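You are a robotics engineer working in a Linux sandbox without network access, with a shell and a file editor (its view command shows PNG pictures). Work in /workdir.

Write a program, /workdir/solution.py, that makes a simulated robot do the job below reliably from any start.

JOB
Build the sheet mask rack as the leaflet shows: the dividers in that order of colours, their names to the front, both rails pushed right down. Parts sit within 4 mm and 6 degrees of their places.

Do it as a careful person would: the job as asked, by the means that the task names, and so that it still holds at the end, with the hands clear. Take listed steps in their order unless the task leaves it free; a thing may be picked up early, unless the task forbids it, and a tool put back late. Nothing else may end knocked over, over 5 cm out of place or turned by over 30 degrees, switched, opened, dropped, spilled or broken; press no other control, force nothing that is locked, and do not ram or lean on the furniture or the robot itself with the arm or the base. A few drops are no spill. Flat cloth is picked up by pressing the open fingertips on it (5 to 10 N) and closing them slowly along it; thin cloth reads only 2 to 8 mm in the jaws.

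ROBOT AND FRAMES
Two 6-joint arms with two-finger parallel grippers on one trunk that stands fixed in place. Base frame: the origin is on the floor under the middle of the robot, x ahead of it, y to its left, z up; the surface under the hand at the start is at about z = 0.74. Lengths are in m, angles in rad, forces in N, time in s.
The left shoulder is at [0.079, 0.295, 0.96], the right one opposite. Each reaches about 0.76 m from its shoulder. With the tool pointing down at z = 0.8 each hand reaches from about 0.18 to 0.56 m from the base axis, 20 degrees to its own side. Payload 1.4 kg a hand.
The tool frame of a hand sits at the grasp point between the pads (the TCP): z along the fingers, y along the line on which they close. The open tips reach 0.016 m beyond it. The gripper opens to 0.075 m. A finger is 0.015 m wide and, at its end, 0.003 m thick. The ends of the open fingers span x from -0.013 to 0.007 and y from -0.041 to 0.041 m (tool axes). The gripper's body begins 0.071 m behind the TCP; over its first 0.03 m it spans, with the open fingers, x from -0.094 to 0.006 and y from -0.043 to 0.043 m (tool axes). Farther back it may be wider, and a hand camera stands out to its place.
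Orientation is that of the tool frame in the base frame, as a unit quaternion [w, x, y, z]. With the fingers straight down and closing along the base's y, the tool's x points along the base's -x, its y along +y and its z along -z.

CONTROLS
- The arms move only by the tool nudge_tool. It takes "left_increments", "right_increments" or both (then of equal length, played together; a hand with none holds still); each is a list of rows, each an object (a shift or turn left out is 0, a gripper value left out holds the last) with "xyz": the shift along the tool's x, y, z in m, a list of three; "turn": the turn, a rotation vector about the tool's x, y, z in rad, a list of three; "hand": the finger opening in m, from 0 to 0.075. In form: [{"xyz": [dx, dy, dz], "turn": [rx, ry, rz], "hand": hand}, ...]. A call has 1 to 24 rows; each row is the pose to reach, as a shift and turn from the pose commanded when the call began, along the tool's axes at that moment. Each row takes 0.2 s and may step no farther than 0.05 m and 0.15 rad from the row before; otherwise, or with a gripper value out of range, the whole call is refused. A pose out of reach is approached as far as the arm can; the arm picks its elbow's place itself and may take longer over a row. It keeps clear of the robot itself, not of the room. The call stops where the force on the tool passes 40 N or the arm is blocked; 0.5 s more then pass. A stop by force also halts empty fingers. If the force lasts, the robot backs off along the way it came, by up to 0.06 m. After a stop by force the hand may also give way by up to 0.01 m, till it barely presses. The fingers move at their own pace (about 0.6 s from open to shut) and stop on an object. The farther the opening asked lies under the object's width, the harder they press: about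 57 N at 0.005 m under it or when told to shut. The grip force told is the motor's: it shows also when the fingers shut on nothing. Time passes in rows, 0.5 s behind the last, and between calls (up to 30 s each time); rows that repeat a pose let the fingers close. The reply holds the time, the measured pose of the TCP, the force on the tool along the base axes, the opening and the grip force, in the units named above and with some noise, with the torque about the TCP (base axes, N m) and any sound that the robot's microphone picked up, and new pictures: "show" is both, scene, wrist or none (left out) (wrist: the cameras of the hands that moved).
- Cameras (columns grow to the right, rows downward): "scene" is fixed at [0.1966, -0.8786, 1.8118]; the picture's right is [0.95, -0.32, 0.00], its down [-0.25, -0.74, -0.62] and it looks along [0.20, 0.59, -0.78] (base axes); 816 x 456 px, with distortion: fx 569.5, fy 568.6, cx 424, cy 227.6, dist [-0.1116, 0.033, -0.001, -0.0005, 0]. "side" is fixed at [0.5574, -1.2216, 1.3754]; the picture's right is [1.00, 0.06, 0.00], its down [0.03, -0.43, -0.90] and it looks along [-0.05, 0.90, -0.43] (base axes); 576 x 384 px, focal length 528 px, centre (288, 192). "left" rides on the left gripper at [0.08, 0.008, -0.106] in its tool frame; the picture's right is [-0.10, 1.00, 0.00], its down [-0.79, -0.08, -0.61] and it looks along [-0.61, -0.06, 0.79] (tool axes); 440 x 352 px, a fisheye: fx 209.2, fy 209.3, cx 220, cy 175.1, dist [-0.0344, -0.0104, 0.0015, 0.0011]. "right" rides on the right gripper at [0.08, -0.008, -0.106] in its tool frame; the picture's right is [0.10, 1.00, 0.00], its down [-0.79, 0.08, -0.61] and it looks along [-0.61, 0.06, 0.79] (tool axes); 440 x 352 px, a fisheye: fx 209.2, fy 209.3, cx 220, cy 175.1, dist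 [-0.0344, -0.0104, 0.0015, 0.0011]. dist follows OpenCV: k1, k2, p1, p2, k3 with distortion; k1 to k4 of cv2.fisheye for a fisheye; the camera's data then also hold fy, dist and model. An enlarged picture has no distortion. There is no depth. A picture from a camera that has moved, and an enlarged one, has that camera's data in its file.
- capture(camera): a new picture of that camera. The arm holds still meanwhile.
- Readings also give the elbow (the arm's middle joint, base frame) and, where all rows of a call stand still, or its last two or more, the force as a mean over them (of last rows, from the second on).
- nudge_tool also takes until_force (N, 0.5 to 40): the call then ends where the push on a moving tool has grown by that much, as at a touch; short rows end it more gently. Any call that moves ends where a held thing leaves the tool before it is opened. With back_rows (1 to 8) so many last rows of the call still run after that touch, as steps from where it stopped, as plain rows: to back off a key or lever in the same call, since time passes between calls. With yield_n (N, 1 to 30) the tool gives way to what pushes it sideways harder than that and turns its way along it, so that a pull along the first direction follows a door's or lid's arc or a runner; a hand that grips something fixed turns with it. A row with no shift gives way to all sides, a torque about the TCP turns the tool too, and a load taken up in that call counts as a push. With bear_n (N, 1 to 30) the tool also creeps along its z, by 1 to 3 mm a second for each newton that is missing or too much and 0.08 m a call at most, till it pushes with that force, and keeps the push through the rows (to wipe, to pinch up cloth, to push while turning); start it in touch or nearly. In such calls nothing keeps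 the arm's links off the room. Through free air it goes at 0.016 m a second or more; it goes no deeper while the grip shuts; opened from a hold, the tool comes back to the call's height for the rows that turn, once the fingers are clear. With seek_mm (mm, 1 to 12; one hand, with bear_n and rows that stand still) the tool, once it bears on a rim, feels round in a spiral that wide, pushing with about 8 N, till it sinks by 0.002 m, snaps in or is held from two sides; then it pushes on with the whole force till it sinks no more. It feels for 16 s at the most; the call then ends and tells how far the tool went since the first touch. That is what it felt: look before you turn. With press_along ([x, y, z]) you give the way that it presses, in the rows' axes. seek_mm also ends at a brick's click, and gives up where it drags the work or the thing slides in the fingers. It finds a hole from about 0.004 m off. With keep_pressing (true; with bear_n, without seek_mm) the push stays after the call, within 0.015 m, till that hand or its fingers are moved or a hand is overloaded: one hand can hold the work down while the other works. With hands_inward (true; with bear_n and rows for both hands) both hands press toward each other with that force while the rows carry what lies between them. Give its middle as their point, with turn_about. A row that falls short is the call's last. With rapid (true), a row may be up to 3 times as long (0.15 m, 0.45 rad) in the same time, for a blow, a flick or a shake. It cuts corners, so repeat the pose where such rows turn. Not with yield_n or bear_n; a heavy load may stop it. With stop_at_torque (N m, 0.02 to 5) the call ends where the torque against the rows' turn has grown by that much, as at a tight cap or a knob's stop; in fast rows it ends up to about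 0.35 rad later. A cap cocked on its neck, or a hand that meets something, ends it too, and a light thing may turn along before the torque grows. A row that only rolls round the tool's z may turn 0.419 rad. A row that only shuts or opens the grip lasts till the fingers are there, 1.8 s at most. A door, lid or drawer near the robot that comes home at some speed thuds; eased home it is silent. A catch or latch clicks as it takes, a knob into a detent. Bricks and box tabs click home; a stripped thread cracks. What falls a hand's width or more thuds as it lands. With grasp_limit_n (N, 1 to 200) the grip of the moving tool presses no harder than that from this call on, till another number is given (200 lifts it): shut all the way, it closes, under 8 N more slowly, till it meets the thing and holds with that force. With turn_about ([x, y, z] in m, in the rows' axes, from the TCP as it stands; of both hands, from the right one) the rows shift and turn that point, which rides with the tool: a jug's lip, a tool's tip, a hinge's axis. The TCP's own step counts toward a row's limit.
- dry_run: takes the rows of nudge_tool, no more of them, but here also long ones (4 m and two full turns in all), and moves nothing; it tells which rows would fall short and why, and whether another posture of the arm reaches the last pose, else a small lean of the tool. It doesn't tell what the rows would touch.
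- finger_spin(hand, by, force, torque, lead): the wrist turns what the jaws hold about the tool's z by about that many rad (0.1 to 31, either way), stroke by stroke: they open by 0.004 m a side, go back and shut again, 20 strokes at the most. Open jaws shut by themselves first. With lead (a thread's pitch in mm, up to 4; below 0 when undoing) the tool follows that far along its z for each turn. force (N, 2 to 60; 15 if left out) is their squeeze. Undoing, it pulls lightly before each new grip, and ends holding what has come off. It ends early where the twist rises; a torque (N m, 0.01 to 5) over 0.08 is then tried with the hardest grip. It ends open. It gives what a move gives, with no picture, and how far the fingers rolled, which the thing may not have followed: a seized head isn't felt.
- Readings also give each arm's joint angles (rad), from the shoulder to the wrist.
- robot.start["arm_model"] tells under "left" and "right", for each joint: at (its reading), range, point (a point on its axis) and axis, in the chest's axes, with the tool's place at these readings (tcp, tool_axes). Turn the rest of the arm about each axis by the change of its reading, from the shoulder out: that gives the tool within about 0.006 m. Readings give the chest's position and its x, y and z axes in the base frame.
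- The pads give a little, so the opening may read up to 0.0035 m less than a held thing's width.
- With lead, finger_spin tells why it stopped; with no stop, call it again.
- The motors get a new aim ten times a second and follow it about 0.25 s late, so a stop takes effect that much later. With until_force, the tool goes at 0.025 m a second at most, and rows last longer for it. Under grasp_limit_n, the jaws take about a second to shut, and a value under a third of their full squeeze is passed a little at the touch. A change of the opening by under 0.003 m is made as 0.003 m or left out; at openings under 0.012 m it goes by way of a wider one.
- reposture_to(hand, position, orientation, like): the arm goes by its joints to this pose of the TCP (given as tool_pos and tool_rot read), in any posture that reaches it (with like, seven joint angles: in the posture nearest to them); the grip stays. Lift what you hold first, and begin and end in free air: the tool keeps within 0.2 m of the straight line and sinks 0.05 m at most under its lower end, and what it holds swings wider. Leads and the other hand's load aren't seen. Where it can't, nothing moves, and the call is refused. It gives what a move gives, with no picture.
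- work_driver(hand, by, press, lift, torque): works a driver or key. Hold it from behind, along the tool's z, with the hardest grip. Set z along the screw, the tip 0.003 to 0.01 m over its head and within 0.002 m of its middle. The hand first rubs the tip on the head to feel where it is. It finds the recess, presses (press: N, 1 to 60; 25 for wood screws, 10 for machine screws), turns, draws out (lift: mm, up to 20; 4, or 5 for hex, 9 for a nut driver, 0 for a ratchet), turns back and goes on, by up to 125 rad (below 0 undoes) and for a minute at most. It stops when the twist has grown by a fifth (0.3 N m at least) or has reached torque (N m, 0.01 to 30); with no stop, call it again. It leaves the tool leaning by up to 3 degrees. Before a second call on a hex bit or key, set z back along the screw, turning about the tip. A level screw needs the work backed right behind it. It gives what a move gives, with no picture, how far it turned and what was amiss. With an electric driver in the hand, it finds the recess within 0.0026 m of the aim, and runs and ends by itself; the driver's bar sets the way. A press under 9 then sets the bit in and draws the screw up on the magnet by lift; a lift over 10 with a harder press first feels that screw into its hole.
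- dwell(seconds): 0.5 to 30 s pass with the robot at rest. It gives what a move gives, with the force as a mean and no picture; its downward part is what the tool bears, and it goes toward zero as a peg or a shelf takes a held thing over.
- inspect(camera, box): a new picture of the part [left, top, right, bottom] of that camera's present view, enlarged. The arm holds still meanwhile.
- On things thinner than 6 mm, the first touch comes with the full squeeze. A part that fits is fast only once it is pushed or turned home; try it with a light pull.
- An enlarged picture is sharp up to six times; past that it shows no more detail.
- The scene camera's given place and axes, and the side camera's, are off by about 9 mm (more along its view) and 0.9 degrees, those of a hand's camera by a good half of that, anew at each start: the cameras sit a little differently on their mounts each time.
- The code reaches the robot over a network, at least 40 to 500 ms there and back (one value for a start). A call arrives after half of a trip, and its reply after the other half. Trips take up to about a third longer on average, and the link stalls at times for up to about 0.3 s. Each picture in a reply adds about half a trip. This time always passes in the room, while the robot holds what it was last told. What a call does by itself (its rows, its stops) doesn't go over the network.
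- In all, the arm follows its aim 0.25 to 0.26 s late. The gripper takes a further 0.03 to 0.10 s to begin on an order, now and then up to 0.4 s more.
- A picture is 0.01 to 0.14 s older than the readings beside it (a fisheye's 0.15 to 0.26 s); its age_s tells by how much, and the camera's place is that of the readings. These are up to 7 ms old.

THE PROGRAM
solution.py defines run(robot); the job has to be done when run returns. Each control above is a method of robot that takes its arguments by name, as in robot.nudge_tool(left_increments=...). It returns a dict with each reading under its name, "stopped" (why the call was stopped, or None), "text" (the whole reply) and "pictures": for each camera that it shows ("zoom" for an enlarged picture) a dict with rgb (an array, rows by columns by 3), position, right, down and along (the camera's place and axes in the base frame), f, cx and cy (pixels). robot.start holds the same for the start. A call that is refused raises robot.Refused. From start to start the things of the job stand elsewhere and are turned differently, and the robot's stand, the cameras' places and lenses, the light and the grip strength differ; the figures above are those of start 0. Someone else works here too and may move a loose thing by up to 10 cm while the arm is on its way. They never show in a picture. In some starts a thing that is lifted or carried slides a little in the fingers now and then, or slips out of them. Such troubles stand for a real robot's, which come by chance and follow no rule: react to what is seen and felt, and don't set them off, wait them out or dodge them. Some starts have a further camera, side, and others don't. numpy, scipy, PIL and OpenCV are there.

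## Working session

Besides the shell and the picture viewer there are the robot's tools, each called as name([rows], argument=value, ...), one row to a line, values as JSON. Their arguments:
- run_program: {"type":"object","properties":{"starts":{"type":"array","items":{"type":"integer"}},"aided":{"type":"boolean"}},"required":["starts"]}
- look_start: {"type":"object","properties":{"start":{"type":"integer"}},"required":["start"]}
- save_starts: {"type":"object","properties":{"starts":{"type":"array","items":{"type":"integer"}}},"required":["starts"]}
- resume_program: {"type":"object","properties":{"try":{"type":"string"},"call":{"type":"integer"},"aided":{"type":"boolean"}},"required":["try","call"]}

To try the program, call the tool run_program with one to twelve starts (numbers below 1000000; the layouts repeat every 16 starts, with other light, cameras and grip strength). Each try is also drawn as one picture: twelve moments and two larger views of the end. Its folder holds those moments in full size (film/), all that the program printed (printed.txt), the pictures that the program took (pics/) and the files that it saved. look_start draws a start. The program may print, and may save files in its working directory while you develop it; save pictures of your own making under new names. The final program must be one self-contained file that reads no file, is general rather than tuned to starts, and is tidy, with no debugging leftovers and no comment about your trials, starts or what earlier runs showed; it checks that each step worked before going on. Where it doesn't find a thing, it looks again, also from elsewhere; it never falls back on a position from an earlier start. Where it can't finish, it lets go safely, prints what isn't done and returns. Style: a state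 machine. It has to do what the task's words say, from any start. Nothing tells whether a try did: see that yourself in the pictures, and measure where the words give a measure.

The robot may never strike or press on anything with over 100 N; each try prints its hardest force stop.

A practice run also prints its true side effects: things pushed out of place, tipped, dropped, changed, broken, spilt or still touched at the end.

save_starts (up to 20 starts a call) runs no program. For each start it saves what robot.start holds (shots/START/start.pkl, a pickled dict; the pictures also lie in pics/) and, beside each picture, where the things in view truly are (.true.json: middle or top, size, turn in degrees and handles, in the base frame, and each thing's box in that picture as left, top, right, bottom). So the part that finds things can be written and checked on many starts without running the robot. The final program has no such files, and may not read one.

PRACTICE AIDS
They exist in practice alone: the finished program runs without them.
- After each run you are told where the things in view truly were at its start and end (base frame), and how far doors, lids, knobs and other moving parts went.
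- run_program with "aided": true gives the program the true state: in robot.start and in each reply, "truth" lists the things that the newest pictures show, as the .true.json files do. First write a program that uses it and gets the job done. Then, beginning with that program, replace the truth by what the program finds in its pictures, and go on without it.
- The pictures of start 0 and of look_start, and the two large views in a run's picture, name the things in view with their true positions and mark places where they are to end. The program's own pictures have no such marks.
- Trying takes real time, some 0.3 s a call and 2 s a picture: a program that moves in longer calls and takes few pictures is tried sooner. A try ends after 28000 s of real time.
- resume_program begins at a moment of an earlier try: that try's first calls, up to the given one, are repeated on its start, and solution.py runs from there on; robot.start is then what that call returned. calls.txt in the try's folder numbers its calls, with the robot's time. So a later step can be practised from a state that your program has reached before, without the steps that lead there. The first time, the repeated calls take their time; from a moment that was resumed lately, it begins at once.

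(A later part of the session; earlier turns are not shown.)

View /workdir/v/b.png

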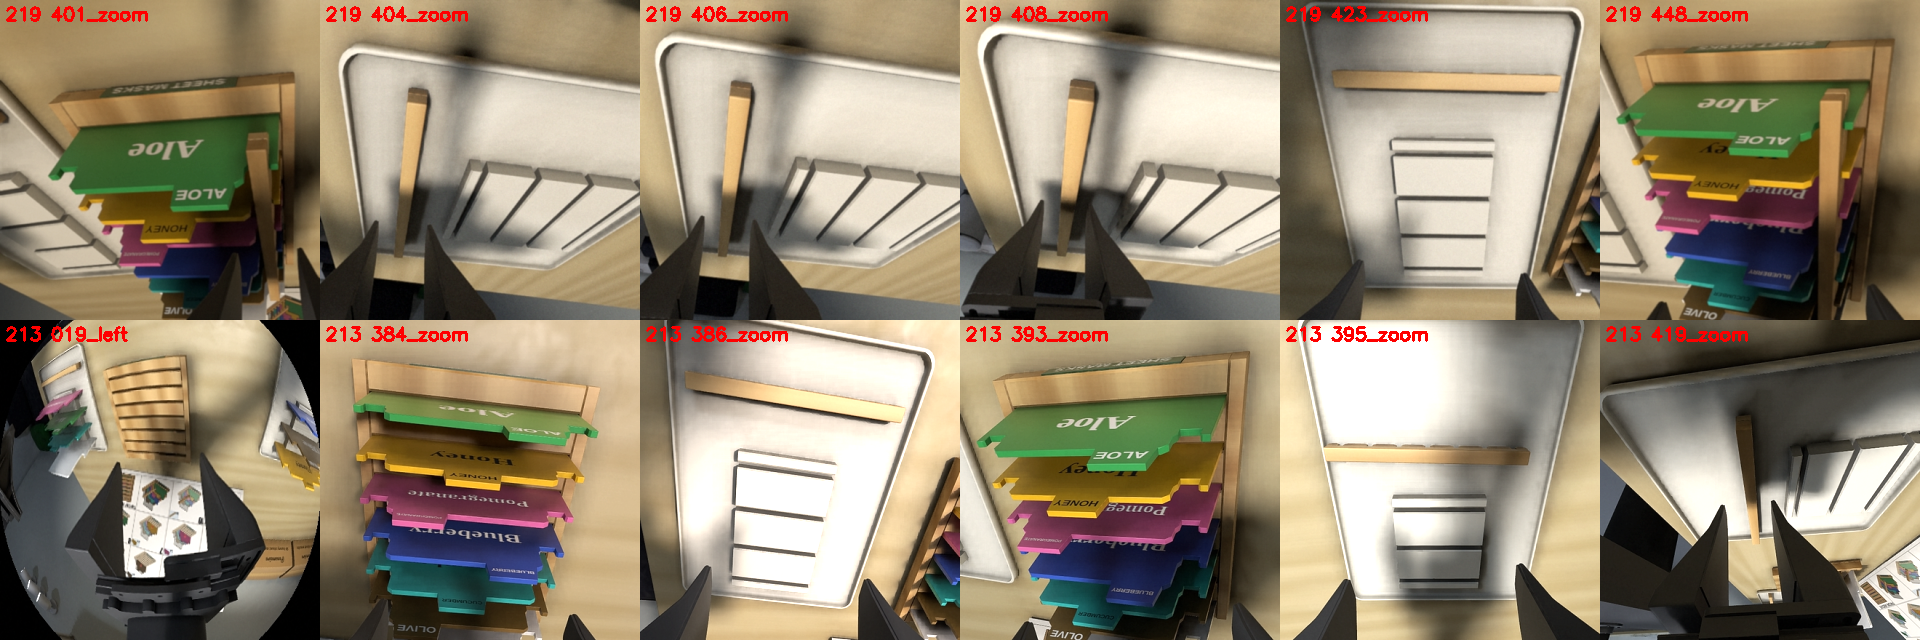

